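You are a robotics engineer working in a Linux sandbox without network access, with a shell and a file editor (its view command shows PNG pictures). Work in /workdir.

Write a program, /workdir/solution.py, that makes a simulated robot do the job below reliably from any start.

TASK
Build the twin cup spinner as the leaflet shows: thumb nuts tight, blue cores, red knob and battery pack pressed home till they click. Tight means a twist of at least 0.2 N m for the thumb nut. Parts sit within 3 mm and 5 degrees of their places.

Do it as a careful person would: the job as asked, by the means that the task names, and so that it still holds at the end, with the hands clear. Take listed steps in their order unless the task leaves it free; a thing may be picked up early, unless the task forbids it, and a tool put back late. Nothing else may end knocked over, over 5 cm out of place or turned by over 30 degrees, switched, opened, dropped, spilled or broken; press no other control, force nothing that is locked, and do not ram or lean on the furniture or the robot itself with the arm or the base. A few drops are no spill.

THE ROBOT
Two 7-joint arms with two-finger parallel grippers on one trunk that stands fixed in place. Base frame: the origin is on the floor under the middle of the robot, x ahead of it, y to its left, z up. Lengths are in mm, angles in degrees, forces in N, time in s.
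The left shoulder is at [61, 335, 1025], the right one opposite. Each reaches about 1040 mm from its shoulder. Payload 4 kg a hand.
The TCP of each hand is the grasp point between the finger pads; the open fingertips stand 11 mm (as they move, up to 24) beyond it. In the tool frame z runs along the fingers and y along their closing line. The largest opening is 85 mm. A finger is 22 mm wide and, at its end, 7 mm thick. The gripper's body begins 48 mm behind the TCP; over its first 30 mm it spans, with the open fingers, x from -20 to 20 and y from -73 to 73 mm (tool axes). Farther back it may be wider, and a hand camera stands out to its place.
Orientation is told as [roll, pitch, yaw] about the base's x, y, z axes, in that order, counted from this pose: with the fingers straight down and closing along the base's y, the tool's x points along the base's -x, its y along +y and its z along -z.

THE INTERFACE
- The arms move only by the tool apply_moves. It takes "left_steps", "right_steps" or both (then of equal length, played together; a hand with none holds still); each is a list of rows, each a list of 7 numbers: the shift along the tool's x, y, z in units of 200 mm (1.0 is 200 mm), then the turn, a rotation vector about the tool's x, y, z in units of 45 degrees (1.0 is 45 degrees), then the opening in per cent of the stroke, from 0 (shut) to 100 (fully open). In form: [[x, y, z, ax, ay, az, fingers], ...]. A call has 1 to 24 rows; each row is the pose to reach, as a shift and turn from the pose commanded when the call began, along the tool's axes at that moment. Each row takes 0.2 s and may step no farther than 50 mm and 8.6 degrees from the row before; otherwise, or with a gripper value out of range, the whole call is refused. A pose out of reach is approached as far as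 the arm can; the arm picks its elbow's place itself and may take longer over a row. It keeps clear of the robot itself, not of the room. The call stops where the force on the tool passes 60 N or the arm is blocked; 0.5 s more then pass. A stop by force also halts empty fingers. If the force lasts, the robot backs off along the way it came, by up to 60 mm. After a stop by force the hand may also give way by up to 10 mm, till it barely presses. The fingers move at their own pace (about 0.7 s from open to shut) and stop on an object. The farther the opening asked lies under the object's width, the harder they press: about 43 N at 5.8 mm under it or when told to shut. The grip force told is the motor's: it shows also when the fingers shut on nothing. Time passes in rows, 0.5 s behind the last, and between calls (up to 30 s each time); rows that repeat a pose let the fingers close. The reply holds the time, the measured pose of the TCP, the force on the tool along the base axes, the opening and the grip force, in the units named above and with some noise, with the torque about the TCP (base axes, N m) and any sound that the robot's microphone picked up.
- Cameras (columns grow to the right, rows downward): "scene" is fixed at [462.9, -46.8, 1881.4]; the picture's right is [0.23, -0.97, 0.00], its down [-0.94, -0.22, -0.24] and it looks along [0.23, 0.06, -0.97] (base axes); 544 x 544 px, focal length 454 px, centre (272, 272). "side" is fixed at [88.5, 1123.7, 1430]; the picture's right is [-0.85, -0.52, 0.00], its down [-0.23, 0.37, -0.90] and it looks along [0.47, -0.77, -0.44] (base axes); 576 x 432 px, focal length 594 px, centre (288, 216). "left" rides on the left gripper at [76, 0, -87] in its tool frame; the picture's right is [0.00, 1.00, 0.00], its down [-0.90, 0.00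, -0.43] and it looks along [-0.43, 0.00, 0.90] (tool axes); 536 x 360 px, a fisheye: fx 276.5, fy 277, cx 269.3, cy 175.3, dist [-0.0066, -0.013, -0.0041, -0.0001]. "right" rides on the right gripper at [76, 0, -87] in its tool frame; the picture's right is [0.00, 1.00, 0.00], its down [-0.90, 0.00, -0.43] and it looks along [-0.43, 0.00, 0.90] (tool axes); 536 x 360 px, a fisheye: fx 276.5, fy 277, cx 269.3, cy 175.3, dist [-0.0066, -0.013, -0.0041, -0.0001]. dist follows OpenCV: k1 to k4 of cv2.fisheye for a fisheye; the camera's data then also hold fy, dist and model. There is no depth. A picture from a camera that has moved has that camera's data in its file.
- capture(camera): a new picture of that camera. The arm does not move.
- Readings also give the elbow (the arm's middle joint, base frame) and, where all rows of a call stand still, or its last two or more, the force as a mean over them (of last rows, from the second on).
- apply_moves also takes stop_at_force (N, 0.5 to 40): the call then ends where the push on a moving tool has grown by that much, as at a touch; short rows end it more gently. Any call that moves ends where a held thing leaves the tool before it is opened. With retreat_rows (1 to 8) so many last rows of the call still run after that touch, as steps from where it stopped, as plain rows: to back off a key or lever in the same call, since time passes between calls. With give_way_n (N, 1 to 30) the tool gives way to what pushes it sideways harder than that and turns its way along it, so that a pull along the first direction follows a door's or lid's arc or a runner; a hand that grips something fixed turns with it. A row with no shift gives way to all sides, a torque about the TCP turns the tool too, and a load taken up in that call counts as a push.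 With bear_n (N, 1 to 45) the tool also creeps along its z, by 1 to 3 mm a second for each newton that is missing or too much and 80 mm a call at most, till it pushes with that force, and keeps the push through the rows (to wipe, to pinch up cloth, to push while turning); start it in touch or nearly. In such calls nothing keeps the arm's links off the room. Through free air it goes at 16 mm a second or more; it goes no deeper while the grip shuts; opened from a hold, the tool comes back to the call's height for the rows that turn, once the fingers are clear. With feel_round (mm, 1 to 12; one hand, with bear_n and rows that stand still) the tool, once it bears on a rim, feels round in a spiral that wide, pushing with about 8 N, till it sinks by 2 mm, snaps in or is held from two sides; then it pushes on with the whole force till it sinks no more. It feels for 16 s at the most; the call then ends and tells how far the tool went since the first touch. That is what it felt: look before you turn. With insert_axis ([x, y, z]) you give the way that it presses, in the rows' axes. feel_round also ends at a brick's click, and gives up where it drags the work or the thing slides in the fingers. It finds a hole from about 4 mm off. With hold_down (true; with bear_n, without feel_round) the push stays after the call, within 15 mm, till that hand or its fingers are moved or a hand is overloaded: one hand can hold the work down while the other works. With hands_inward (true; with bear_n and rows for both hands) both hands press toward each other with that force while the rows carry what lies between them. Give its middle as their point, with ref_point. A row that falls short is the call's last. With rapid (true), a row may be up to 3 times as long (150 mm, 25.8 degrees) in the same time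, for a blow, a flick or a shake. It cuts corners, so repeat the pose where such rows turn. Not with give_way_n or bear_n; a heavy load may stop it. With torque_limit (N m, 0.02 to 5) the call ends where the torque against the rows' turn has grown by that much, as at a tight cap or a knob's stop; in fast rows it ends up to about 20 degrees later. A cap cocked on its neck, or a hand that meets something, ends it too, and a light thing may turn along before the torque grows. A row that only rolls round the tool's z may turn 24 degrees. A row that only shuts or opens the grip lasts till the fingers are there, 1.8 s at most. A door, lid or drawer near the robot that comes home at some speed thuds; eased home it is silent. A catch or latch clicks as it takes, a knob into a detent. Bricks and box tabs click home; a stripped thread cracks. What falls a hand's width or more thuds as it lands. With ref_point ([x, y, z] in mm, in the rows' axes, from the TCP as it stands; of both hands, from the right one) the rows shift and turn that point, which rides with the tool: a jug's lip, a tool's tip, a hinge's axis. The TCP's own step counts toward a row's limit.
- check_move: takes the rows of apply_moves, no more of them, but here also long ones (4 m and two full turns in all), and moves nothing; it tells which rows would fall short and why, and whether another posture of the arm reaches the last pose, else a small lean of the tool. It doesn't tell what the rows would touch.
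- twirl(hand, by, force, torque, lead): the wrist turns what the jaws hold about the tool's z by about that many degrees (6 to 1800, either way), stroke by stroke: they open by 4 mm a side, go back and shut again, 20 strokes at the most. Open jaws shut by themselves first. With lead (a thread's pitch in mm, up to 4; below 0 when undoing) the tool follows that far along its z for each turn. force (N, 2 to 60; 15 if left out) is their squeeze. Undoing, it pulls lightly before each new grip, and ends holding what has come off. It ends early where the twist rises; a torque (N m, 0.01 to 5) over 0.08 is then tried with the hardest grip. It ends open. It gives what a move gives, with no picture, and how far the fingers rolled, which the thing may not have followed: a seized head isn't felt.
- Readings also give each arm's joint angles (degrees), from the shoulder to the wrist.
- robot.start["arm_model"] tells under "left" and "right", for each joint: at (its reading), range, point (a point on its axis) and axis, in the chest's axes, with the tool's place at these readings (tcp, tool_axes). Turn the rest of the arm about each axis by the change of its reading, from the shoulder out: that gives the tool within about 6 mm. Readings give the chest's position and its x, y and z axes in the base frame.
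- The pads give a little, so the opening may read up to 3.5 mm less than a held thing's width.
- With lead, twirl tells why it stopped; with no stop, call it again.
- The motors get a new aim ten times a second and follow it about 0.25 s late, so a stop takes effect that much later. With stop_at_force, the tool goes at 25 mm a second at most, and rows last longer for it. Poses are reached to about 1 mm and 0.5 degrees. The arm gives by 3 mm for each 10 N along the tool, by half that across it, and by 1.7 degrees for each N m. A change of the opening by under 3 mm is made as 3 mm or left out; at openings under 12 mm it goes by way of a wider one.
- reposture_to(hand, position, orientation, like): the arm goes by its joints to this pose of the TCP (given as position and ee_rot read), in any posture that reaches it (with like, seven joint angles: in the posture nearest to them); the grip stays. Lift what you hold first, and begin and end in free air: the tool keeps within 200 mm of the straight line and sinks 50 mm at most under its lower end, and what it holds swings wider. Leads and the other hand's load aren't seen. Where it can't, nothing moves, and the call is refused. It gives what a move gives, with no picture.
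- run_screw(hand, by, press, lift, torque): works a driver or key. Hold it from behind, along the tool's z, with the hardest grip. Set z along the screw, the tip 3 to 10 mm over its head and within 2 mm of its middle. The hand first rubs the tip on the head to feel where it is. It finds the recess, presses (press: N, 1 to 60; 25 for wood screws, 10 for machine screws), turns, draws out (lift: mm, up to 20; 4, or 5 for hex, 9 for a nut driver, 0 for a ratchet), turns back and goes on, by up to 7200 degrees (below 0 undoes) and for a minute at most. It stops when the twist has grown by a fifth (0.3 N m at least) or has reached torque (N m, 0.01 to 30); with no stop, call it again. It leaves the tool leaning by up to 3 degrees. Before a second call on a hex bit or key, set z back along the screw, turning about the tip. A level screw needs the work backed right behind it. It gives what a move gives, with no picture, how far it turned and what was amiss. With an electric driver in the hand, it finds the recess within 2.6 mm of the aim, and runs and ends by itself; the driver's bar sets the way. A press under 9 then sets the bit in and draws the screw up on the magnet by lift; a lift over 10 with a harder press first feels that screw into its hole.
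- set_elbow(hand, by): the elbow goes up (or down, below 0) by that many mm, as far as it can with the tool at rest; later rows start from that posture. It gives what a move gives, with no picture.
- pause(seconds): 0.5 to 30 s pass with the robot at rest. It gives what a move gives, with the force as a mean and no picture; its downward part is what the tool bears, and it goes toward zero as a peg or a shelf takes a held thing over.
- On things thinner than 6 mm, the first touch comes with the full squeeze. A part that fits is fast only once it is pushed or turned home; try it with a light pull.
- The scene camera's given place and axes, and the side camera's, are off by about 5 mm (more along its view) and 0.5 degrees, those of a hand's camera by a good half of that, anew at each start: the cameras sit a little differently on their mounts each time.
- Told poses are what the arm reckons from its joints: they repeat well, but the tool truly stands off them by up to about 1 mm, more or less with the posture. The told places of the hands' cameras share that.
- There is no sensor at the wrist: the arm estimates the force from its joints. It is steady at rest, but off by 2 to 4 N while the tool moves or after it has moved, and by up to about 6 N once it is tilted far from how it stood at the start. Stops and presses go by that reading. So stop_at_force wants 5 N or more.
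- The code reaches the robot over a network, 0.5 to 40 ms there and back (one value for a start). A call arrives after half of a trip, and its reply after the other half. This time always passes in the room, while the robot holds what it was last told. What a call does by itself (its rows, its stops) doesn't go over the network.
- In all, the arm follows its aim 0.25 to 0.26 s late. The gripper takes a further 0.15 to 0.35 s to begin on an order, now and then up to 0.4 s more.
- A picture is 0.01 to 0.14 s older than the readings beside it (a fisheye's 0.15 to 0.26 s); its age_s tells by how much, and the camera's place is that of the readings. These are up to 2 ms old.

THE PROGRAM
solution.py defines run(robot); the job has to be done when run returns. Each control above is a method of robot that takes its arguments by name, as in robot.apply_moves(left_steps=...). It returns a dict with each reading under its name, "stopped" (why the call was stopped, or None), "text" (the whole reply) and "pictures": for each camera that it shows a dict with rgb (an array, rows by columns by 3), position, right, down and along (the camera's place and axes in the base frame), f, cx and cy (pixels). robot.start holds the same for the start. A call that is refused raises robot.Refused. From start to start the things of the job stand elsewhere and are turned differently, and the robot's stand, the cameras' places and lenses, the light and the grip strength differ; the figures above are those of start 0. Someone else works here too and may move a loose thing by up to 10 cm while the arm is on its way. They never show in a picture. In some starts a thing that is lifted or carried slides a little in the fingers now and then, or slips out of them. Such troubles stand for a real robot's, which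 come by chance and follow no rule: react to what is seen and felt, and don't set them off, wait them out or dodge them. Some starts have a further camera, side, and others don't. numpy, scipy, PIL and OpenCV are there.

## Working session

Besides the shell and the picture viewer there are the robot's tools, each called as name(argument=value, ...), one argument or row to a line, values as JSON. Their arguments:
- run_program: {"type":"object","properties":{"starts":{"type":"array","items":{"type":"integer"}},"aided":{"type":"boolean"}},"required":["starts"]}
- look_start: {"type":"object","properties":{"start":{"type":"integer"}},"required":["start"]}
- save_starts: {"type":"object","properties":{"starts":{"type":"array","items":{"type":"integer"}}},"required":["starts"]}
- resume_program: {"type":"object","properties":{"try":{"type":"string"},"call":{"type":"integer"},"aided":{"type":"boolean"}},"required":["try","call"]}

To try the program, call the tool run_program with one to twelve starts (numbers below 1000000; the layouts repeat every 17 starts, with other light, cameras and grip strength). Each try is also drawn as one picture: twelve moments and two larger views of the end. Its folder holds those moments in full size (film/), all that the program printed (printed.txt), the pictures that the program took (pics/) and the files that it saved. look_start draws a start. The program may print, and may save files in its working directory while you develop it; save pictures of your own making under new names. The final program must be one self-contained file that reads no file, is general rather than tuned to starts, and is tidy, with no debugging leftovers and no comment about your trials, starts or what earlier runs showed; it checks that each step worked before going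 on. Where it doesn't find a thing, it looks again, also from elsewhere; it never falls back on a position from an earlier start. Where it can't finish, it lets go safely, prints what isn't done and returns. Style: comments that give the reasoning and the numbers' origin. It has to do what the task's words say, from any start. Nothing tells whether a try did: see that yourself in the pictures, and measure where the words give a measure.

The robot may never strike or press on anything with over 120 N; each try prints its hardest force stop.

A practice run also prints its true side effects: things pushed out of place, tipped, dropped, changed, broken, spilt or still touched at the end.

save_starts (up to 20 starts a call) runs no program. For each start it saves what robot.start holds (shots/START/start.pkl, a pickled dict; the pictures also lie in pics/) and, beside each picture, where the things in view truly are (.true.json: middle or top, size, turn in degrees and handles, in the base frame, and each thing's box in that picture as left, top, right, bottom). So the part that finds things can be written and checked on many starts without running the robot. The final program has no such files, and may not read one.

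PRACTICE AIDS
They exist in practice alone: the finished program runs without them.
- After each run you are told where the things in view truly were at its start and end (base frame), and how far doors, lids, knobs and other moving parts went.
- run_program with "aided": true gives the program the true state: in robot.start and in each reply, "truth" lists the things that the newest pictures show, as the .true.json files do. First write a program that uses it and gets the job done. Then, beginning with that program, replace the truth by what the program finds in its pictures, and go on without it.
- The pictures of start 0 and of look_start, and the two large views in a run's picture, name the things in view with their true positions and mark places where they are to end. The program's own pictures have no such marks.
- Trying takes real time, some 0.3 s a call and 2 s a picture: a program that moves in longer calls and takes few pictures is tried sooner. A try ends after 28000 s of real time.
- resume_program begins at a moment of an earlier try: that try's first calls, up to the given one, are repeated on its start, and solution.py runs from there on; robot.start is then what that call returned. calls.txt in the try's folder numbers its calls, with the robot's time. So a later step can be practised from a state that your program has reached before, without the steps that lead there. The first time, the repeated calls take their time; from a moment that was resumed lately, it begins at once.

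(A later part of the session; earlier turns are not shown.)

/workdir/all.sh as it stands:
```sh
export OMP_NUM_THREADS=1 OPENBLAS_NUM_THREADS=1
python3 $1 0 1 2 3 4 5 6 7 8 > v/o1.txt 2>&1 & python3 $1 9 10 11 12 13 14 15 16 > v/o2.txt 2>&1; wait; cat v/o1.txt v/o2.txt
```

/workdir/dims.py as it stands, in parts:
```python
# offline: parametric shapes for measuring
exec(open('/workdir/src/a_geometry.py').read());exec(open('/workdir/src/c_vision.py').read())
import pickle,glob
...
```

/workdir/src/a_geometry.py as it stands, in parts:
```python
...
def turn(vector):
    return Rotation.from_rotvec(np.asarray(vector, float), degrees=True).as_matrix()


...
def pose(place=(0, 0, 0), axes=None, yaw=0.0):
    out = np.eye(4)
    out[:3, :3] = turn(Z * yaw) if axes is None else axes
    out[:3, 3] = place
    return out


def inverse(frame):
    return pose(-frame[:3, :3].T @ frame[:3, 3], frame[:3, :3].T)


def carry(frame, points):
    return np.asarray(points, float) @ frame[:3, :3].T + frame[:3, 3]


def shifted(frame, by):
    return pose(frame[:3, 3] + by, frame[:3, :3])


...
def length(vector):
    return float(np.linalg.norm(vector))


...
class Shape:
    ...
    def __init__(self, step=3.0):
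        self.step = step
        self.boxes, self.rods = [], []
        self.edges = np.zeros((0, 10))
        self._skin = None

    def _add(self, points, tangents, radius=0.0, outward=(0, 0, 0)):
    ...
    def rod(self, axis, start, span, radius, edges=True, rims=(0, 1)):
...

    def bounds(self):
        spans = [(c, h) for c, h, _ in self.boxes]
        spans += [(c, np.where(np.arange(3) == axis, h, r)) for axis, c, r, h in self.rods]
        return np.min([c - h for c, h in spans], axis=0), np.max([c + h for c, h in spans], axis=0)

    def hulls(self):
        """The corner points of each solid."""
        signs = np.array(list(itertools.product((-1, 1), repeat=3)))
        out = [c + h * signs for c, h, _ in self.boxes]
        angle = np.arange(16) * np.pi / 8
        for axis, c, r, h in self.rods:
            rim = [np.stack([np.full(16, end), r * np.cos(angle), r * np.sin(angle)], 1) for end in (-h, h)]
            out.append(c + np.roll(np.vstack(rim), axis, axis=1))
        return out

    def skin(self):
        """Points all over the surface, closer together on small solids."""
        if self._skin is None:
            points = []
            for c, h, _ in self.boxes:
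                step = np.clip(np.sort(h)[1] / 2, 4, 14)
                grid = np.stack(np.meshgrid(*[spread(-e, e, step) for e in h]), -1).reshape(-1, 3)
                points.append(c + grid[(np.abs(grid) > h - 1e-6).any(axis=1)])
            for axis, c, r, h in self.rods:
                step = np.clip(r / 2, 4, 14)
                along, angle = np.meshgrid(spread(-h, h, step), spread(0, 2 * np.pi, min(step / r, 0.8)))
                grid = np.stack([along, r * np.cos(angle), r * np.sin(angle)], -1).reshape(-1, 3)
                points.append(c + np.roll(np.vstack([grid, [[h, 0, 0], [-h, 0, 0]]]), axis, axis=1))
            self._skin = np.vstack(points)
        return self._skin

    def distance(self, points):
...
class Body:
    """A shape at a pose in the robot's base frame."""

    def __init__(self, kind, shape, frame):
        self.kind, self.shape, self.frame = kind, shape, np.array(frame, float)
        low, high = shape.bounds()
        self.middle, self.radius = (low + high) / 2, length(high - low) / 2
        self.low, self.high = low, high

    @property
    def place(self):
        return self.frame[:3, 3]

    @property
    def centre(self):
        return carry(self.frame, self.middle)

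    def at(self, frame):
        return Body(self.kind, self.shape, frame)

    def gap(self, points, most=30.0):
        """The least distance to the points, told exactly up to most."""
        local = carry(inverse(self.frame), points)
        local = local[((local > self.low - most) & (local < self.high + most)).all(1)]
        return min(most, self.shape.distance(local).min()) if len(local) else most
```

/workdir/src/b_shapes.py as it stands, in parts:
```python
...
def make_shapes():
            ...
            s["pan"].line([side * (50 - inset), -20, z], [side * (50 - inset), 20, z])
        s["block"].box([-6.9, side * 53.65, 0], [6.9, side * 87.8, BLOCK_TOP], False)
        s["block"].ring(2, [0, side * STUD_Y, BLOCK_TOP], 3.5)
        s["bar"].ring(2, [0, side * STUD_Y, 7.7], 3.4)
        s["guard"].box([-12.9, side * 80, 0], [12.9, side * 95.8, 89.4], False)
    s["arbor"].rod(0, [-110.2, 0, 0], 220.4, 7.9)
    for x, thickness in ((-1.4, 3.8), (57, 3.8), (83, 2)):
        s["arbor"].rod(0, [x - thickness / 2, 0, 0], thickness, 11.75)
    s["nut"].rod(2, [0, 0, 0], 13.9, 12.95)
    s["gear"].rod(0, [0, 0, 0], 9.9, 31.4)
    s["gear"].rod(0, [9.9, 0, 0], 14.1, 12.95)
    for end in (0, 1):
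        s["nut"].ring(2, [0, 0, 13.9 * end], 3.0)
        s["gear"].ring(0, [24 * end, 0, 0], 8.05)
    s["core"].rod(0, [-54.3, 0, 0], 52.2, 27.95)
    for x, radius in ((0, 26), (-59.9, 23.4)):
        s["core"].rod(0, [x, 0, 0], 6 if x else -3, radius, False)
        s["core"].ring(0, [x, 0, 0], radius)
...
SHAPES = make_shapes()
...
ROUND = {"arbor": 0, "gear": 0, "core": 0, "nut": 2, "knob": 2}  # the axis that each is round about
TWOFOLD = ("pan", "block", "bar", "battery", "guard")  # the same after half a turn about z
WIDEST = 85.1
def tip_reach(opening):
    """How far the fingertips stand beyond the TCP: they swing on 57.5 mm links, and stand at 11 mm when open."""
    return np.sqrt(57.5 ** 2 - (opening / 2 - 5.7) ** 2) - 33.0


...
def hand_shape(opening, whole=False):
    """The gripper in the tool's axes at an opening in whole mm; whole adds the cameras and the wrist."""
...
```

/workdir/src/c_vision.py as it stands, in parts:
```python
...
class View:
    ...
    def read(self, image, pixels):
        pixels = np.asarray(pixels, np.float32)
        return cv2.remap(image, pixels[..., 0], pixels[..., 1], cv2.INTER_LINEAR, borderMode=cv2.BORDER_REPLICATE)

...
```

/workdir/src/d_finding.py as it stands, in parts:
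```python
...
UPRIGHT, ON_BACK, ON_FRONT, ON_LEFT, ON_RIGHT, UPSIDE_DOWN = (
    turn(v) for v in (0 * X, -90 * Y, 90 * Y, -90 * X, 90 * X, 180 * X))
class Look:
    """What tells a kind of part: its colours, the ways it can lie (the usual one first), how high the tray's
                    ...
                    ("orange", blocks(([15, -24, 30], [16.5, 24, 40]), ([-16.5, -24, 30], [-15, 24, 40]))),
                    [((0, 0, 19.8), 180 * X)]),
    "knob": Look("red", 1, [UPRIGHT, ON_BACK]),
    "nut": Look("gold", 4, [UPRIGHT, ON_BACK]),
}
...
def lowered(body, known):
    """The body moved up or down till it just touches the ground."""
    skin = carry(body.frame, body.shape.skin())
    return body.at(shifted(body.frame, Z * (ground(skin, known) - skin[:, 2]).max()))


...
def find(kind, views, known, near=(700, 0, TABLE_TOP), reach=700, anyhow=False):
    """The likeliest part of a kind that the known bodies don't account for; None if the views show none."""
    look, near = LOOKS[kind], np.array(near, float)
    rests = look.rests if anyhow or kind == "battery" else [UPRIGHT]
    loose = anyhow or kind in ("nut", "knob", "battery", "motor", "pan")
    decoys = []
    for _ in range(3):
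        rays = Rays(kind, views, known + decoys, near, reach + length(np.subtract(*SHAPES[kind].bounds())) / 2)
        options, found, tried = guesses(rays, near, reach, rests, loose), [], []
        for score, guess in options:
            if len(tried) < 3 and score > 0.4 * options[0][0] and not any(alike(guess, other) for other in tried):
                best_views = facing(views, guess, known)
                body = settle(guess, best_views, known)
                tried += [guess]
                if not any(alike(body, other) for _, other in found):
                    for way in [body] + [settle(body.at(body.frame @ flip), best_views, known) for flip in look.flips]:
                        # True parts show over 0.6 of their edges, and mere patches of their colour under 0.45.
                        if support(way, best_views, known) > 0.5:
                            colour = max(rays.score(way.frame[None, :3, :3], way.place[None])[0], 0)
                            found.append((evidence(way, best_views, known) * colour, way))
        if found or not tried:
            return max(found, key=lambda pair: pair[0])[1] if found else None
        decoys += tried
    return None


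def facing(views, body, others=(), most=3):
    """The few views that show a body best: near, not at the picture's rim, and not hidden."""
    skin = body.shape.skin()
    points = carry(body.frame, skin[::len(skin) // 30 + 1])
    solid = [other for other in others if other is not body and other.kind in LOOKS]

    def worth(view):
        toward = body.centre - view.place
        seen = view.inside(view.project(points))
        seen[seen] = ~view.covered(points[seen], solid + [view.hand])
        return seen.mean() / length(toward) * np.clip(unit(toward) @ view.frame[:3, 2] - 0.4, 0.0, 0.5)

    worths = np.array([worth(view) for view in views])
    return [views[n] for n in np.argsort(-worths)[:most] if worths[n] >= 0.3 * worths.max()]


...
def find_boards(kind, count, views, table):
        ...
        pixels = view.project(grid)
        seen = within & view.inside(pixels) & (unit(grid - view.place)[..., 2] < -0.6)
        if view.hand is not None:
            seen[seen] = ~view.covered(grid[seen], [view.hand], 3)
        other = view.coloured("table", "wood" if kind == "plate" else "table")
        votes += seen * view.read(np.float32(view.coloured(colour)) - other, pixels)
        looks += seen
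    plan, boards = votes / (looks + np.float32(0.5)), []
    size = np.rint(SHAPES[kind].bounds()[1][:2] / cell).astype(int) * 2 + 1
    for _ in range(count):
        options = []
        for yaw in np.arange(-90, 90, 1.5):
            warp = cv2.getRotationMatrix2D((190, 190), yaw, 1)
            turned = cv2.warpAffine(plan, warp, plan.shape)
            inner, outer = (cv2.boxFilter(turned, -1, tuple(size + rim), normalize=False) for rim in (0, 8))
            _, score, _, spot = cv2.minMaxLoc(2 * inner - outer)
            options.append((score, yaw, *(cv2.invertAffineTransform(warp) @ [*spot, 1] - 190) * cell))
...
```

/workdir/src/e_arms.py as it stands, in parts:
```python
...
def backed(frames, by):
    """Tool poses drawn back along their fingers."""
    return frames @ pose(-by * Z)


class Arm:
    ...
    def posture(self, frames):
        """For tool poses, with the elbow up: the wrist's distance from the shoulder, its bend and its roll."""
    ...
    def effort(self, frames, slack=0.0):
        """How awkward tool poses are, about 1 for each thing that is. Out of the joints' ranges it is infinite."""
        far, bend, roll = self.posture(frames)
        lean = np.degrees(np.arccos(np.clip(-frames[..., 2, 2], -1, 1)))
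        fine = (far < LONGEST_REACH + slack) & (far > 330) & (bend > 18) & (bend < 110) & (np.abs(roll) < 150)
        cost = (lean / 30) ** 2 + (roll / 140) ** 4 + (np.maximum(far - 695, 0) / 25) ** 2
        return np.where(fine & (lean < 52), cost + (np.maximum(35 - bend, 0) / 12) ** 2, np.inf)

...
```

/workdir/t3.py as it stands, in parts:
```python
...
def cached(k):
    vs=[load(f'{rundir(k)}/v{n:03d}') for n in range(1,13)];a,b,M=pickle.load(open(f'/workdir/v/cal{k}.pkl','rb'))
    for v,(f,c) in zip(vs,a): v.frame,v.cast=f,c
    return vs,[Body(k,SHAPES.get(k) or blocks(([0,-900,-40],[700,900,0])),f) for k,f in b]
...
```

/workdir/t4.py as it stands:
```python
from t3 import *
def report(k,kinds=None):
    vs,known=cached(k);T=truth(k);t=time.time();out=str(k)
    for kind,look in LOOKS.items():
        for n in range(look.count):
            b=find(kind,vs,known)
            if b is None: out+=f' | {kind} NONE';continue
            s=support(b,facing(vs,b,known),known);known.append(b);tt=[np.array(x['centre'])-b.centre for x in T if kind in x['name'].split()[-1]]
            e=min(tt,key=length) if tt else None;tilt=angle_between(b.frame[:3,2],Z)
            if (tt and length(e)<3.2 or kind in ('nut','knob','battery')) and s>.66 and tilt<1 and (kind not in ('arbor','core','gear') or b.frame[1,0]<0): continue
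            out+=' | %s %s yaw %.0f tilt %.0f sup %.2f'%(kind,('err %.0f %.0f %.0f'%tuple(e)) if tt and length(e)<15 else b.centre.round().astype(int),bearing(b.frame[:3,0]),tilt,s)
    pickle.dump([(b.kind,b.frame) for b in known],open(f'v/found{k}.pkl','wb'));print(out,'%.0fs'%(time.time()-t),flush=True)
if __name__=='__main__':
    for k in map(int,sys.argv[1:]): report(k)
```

View /workdir/v/a.png

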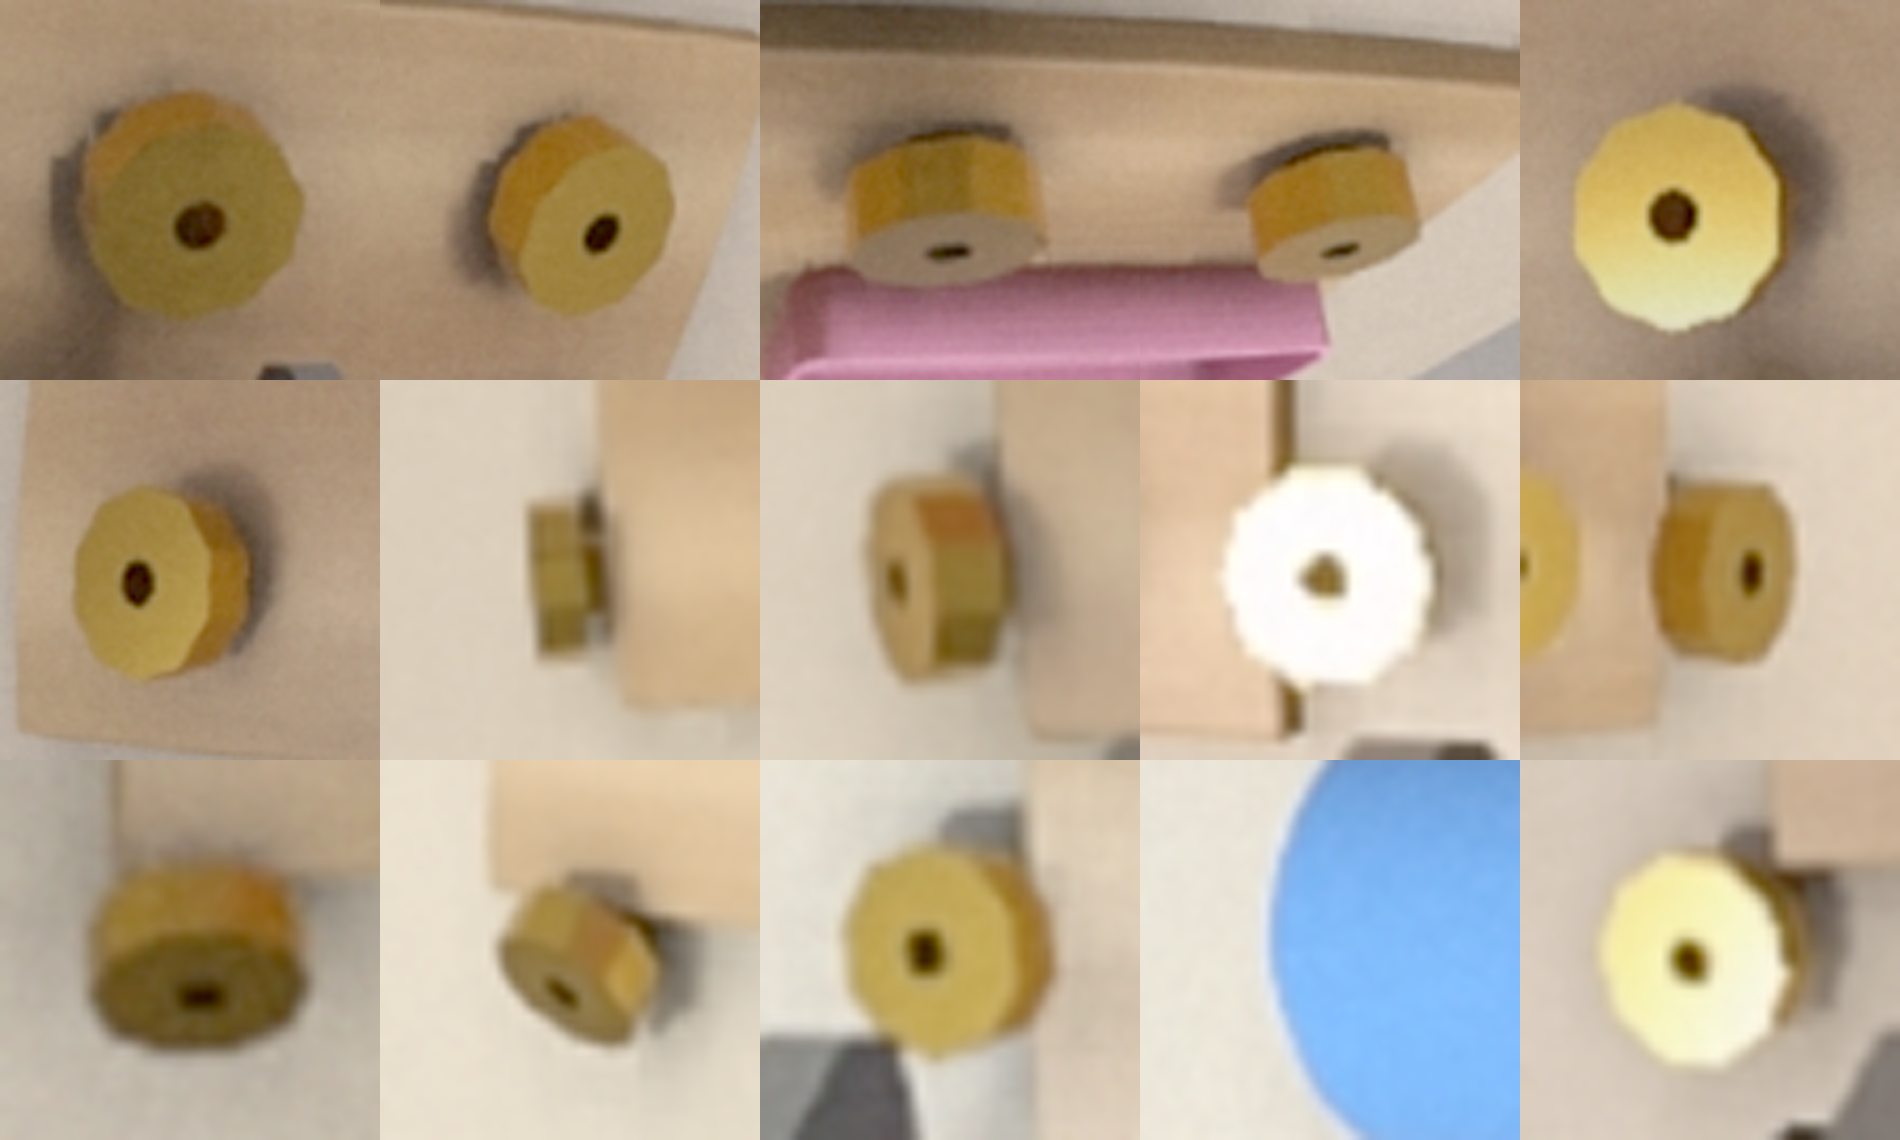

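```bash
cd /workdir
python3 - <<'E'
p='/workdir/src/b_shapes.py';s=open(p).read()
s=s.replace('''    s["nut"].rod(2, [0, 0, 0], 13.9, 12.95)
''','''    s["nut"].rod(2, [0, 0, 0], 4, 6.5, rims=(0,))
    s["nut"].rod(2, [0, 0, 4], 9.9, 12.8)
''')
open(p,'w').write(s)
p='/workdir/src/d_finding.py';s=open(p).read()
s=s.replace("[((0, 0, 19.8), 180 * X)]),","[((0, 0, 19.8), vector) for vector in (180 * X, 90 * Y, -90 * Y)]),")
s=s.replace('''    for _ in range(3):
        rays = Rays''','''    for attempt in range(4):
        rays = Rays''')
s=s.replace('''        decoys += tried
''','''        # The first miss may be bad luck in the trials; after that, what was tried is set aside.
        decoys += tried if attempt else []
''')
s=s.replace('''"nut": Look("gold", 4, [UPRIGHT, ON_BACK]),''','''"nut": Look("gold", 4, [UPRIGHT, ON_BACK, UPSIDE_DOWN], flips=[((0, 0, 9), 180 * X)]),''')
open(p,'w').write(s)
E
cat > src/f_grips.py <<'E'


# ---------------------------------------------------------------- choosing a grip

# Where a part can be pinched: a point midway between the pads, the closing line (None: any line across the part's
# round axis), the width there, how far the fingertips go past the point, and a cost for being second best.
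PINCHES = {
    "pan": [((0, 0, 12), Y, 55.6, 7, 0), ((0, 27, 12), Y, 2, 7, 0.5), ((0, -27, 12), Y, 2, 7, 0.5),
            ((49, 0, 12), X, 2, 7, 1), ((-49, 0, 12), X, 2, 7, 1)],
    "block": [((0, 0, 45), X, 13.8, 9, 0)],
    "arbor": [((13.5, 0, 0), None, 15.8, 6, 0), ((-42, 0, 0), None, 15.8, 6, 0.3)],
    "bar": [((0, 0, 3.85), X, 13.9, 6, 0)],
    "nut": [((0, 0, 9), None, 25.3, 5.5, 0)],
    "gear": [((8.5, 0, 0), None, 62.5, 6, 0), ((22.5, 0, 0), None, 25.9, 6, 0.5)],
    "core": [((-28, 0, 0), None, 55.9, 7, 0)],
    "battery": [((0, 0, 21), Y, 47.6, 6, 0), ((0, 0, 21), X, 31.8, 6, 0.2), ((0, 0, 20), Z, 39.6, 5, 1)],
    "motor": [((0, 0, 56), Y, 41.6, 8, 0), ((0, 0, 65), X, 41.6, 7, 1.5)],
    "knob": [((0, 0, 8), None, 24.6, 5, 0)],
    "guard": [((0, 0, 97.5), X, 13.4, 6, 0)],
}
STANDOFF = 35.0  # The fingers come in along their length from this far back.


@functools.lru_cache(maxsize=None)
def grips(kind):
    """Every way to hold a kind of part: the tool's poses in the part's axes, the widths and the costs."""
    frames, widths, costs = [], [], []
    for centre, closing, width, past, cost in PINCHES[kind]:
        if closing is None:
            axis = np.eye(3)[ROUND[kind]]
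            lines, step = [turn(axis * angle) @ np.roll(axis, 1) for angle in range(0, 360, 10)], 10
        else:
            axis, lines, step = np.roll(closing, 1), [closing, -closing], 5
        for line in lines:
            for along in turn(np.outer(range(0, 360, step), line)) @ axis:
                axes = np.stack([np.cross(line, along), line, along], 1)
                for shallower in (0, 2, 4):
                    frames.append(pose(centre + along * (past - shallower - tip_reach(width)), axes))
                    widths.append(width)
                    costs.append(cost + 0.3 * shallower)
    return np.array(frames), np.array(widths), np.array(costs)


def twins(kind, frame):
    """The poses in which a part is the same as in this one."""
    if kind in ROUND:
        return [frame @ pose(axes=turn(np.eye(3)[ROUND[kind]] * angle)) for angle in range(0, 360, 10)]
    return [frame, frame @ pose(yaw=180)] if kind in TWOFOLD else [frame]


def lowest(body):
    return carry(body.frame, np.vstack(body.shape.hulls()))[:, 2].min()


def highest(body):
    return carry(body.frame, np.vstack(body.shape.hulls()))[:, 2].max()


class Room:
    """Tells how much room the hand has among some bodies."""

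    PLENTY = 7.0

    def __init__(self, bodies):
        self.bodies, self.memory = bodies, {}
        self.cloud = np.vstack([np.zeros((0, 3))] + [carry(body.frame, body.shape.skin()) for body in bodies
                                                     if body.kind not in ("table", "wall", "tray", "plate")])

    def around(self, frame, opening):
        key = (np.rint(frame * 50).astype(int).tobytes(), round(opening))
        if key not in self.memory:
            # The hand's corners find flat faces, and the bodies' skins find edges and pins.
            hand = Body("hand", hand_shape(round(opening), True), frame)
            corners = carry(frame, np.vstack(hand.shape.hulls()))
            self.memory[key] = min([hand.gap(self.cloud, self.PLENTY)]
                                   + [body.gap(corners, self.PLENTY) for body in self.bodies])
        return self.memory[key]

    def opening(self, frames, width, gaps):
        """The cost for lack of room at these poses, and the opening that shares the room best with the part."""
        best = (-np.inf, 0)
        for gap in gaps:
            opening = float(np.clip(width + 2 * gap, 13, WIDEST))
            room = min(self.around(frame, opening) for frame in frames)
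            best = max(best, (min(room, gap, self.around(frames[0], width)), opening))
            if room >= gap or room < -4:
                break
        return (max(gaps[0] - best[0], 0) / 4) ** 2 + 1 / best[0] if best[0] > 0.7 else np.inf, best[1]


class Plan:
    """How a part gets to a goal: by which arm and grip, with what openings to take it and to let it go."""

    def __init__(self, cost, arm, grip, width, goal, take_opening, release_opening):
        self.cost, self.arm, self.grip, self.width, self.goal = cost, arm, grip, width, goal
        self.take_opening, self.release_opening = take_opening, release_opening


def plan_carry(part, goals, arms, others, ceiling, lead_in=np.zeros(3), most_lean=52, camera_side=np.zeros(3)):
    """The cheapest way to take a part and set it at one of the goals; None if there is none.

    The part comes to its goal from lead_in away, with the tool leaning by most_lean at the most and,
    if it can be, with the camera toward camera_side.
    """
    frames, widths, costs = grips(part.kind)
    keep = (part.frame @ frames)[:, 2, 2] < -0.6
    frames, widths, costs = frames[keep], widths[keep], costs[keep]
    goals = np.array(goals)
    takes, sets = part.frame @ frames, goals[:, None] @ frames
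    rises = [pose(Z * (ceiling - lowest(part))), pose(lead_in * [1, 1, 0] + Z * (ceiling - lowest(part.at(goals[0]))))]
    totals = []
    for arm in arms:
        total = costs + arm.effort(takes) + 1.5 * arm.effort(sets) - sets[..., :3, 0] @ camera_side
        total += np.abs(arm.posture(takes)[2] - arm.posture(sets)[2]) / 200
        total += np.abs(arm.posture(takes)[2] - arm.posture(arm.frame)[2]) / 300
        fine = np.isfinite(arm.effort(rises[0] @ takes, 7) + arm.effort(rises[1] @ sets, 7))
        totals.append(np.where(fine & (-sets[..., 2, 2] >= np.cos(np.radians(most_lean))), total, np.inf))
    totals, room, itself, best = np.array(totals), Room(others), Room([part]), None
    for index in np.argsort(totals, axis=None):
        arm, goal, n = np.unravel_index(index, totals.shape)
        cost = totals[arm, goal, n]
        if cost >= (best.cost if best else np.inf) or len(room.memory) > 1500:
            break
        cramped, take_opening = room.opening([takes[n], backed(takes[n], STANDOFF)], widths[n], (7, 5, 3.5, 2.5))
        if cost + cramped >= (best.cost if best else np.inf) or itself.around(takes[n], take_opening) < 0.7:
            continue
        cost += cramped
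        cramped, release_opening = room.opening([sets[goal, n], shifted(sets[goal, n], lead_in)], widths[n], (4, 2.5))
        if cost + cramped < (best.cost if best else np.inf):
            best = Plan(cost + cramped, arms[arm], frames[n], widths[n], goals[goal], take_opening, release_opening)
    return best
E
python3 - <<'E'
p='/workdir/src/a_geometry.py';s=open(p).read()
s=s.replace('''    def hulls(self):
        """The corner points of each solid."""''','''    @functools.cached_property
    def corners(self):
        """The outermost points of all the solids."""''')
s=s.replace('''        return out

    def skin(self):
        """Points all over the surface, closer together on small solids."""
        if self._skin is None:
''','''        return np.vstack(out)

    @functools.cached_property
    def skin(self):
        """Points all over the surface, closer together on small solids."""
@@''')
i=s.index('@@');j=s.index('            self._skin = np.vstack(points)')
body=''.join(l[4:]+'\n' for l in s[i+2:j].splitlines())
s=s[:i]+body+'        return np.vstack(points)\n'+s[s.index('        return self._skin\n')+len('        return self._skin\n'):]
s=s.replace("        self._skin = None\n","")
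i=s.index('    def bounds(self):');j=s.index('    @functools.cached_property\n    def corners')
s=s[:i]+s[j:]
s=s.replace('''        low, high = shape.bounds()
        self.middle, self.radius = (low + high) / 2, length(high - low) / 2
        self.low, self.high = low, high
''','''        self.low, self.high = shape.corners.min(0), shape.corners.max(0)
        self.middle, self.radius = (self.low + self.high) / 2, length(self.high - self.low) / 2
''')
s=s.replace('''    def at(self, frame):''','''    @property
    def corners(self):
        return carry(self.frame, self.shape.corners)

    @property
    def skin(self):
        return carry(self.frame, self.shape.skin)

    def at(self, frame):''')
open(p,'w').write(s)
p='/workdir/src/d_finding.py';s=open(p).read()
s=s.replace("    skin = carry(body.frame, body.shape.skin())\n","    skin = body.skin\n")
s=s.replace('''    skin = body.shape.skin()
    points = carry(body.frame, skin[::len(skin) // 30 + 1])
''','''    points = body.skin[::len(body.shape.skin) // 30 + 1]
''')
s=s.replace("length(np.subtract(*SHAPES[kind].bounds())) / 2","length(np.ptp(SHAPES[kind].corners, axis=0)) / 2").replace("SHAPES[kind].bounds()[1][:2]","SHAPES[kind].corners.max(0)[:2]")
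open(p,'w').write(s)
p='/workdir/src/f_grips.py';s=open(p).read()
s=s.replace("carry(body.frame, np.vstack(body.shape.hulls()))","body.corners").replace("carry(body.frame, body.shape.skin())","body.skin").replace("carry(frame, np.vstack(hand.shape.hulls()))","hand.corners")
open(p,'w').write(s)
E
sed -n 118,150p src/a_geometry.py; sh all.sh t4.py
```

```text
        if edges:
            self.line(start, start + along, radius)
            for end in rims:
                self.ring(axis, start + along * end, radius)

    def fence(self, centre, inner, wall, height, edges=True):
        """Four walls that stand on centre round an opening with the half sides inner."""
        centre = np.array(centre, float)
        outer = np.add(inner, wall)
        for side in (-1, 1):
            self.box(centre + [side * inner[0], -outer[1], 0], centre + [side * outer[0], outer[1], height], False)
            self.box(centre + [-outer[0], side * inner[1], 0], centre + [outer[0], side * outer[1], height], False)
        for a, b in (inner, outer) if edges else ():
            self.prism(centre + [[a, b, 0], [-a, b, 0], [-a, -b, 0], [a, -b, 0]], Z * height)

    def corners(self):
        """The outermost points of all the solids."""
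        signs = np.array(list(itertools.product((-1, 1), repeat=3)))
        out = [c + h * signs for c, h, _ in self.boxes]
        angle = np.arange(16) * np.pi / 8
        for axis, c, r, h in self.rods:
            rim = [np.stack([np.full(16, end), r * np.cos(angle), r * np.sin(angle)], 1) for end in (-h, h)]
            out.append(c + np.roll(np.vstack(rim), axis, axis=1))
        return np.vstack(out)

    def skin(self):
        """Points all over the surface, closer together on small solids."""
        points = []
        for c, h, _ in self.boxes:
            step = np.clip(np.sort(h)[1] / 2, 4, 14)
            grid = np.stack(np.meshgrid(*[spread(-e, e, step) for e in h]), -1).reshape(-1, 3)
0 | battery [ 556 -341  764] yaw -40 tilt 90 sup 0.89 20s
1 | nut [532 349 749] yaw 98 tilt 11 sup 0.81 22s
2 | arbor err -2 0 5 yaw -91 tilt 4 sup 0.79 | battery [ 613 -376  764] yaw -164 tilt 90 sup 0.86 | nut err 2 -1 -3 yaw 92 tilt 137 sup 0.80 23s
3 | core err -0 -0 1 yaw -82 tilt 0 sup 0.60 | core err -1 -0 1 yaw -81 tilt 0 sup 0.61 | battery [ 568 -346  764] yaw -87 tilt 90 sup 0.85 | nut [533 448 748] yaw 39 tilt 15 sup 0.85 23s
4 | nut err -0 -0 -1 yaw 66 tilt 42 sup 0.91 22s
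5 | battery [ 523 -250  761] yaw -179 tilt 77 sup 0.86 26s
6 | motor err 1 -1 0 yaw -92 tilt 0 sup 0.66 | gear err -0 1 0 yaw -92 tilt 0 sup 0.62 | battery [ 541 -380  764] yaw 123 tilt 90 sup 0.82 | knob [ 540 -216  753] yaw -14 tilt 32 sup 0.80 | nut [539 181 750] yaw 18 tilt 38 sup 0.86 22s
7 | battery [ 546 -253  764] yaw -86 tilt 90 sup 0.85 18s
8 | battery [ 553 -369  764] yaw -143 tilt 90 sup 0.89 | nut err -0 -1 0 yaw -25 tilt 16 sup 0.88 22s
9 | battery [ 549 -157  764] yaw 168 tilt 90 sup 0.90 | knob [529 -61 752] yaw -135 tilt 24 sup 0.89 | nut [550 382 751] yaw -140 tilt 44 sup 0.89 | nut err 0 -2 0 yaw 2 tilt 41 sup 0.85 22s
10 | bar err -1 -0 1 yaw -90 tilt 0 sup 0.66 | nut [562 351 749] yaw -139 tilt 16 sup 0.87 24s
11 | battery [ 557 -289  764] yaw -133 tilt 90 sup 0.89 21s
12 | battery [ 543 -441  763] yaw -179 tilt 106 sup 0.92 | knob [ 533 -262  752] yaw -79 tilt 23 sup 0.89 18s
13 | battery [ 574 -319  764] yaw 77 tilt 90 sup 0.84 19s
14 | guard err 0 -2 -0 yaw 88 tilt 0 sup 0.62 | arbor err -1 0 6 yaw -95 tilt 4 sup 0.77 | battery [ 551 -269  764] yaw -98 tilt 90 sup 0.84 | knob [ 531 -326  753] yaw -99 tilt 21 sup 0.79 21s
15 | battery [ 553 -372  762] yaw -85 tilt 92 sup 0.78 | nut err -1 -1 1 yaw -34 tilt 15 sup 0.88 20s
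16 | nut err 0 -2 0 yaw -124 tilt 43 sup 0.86 37s
```

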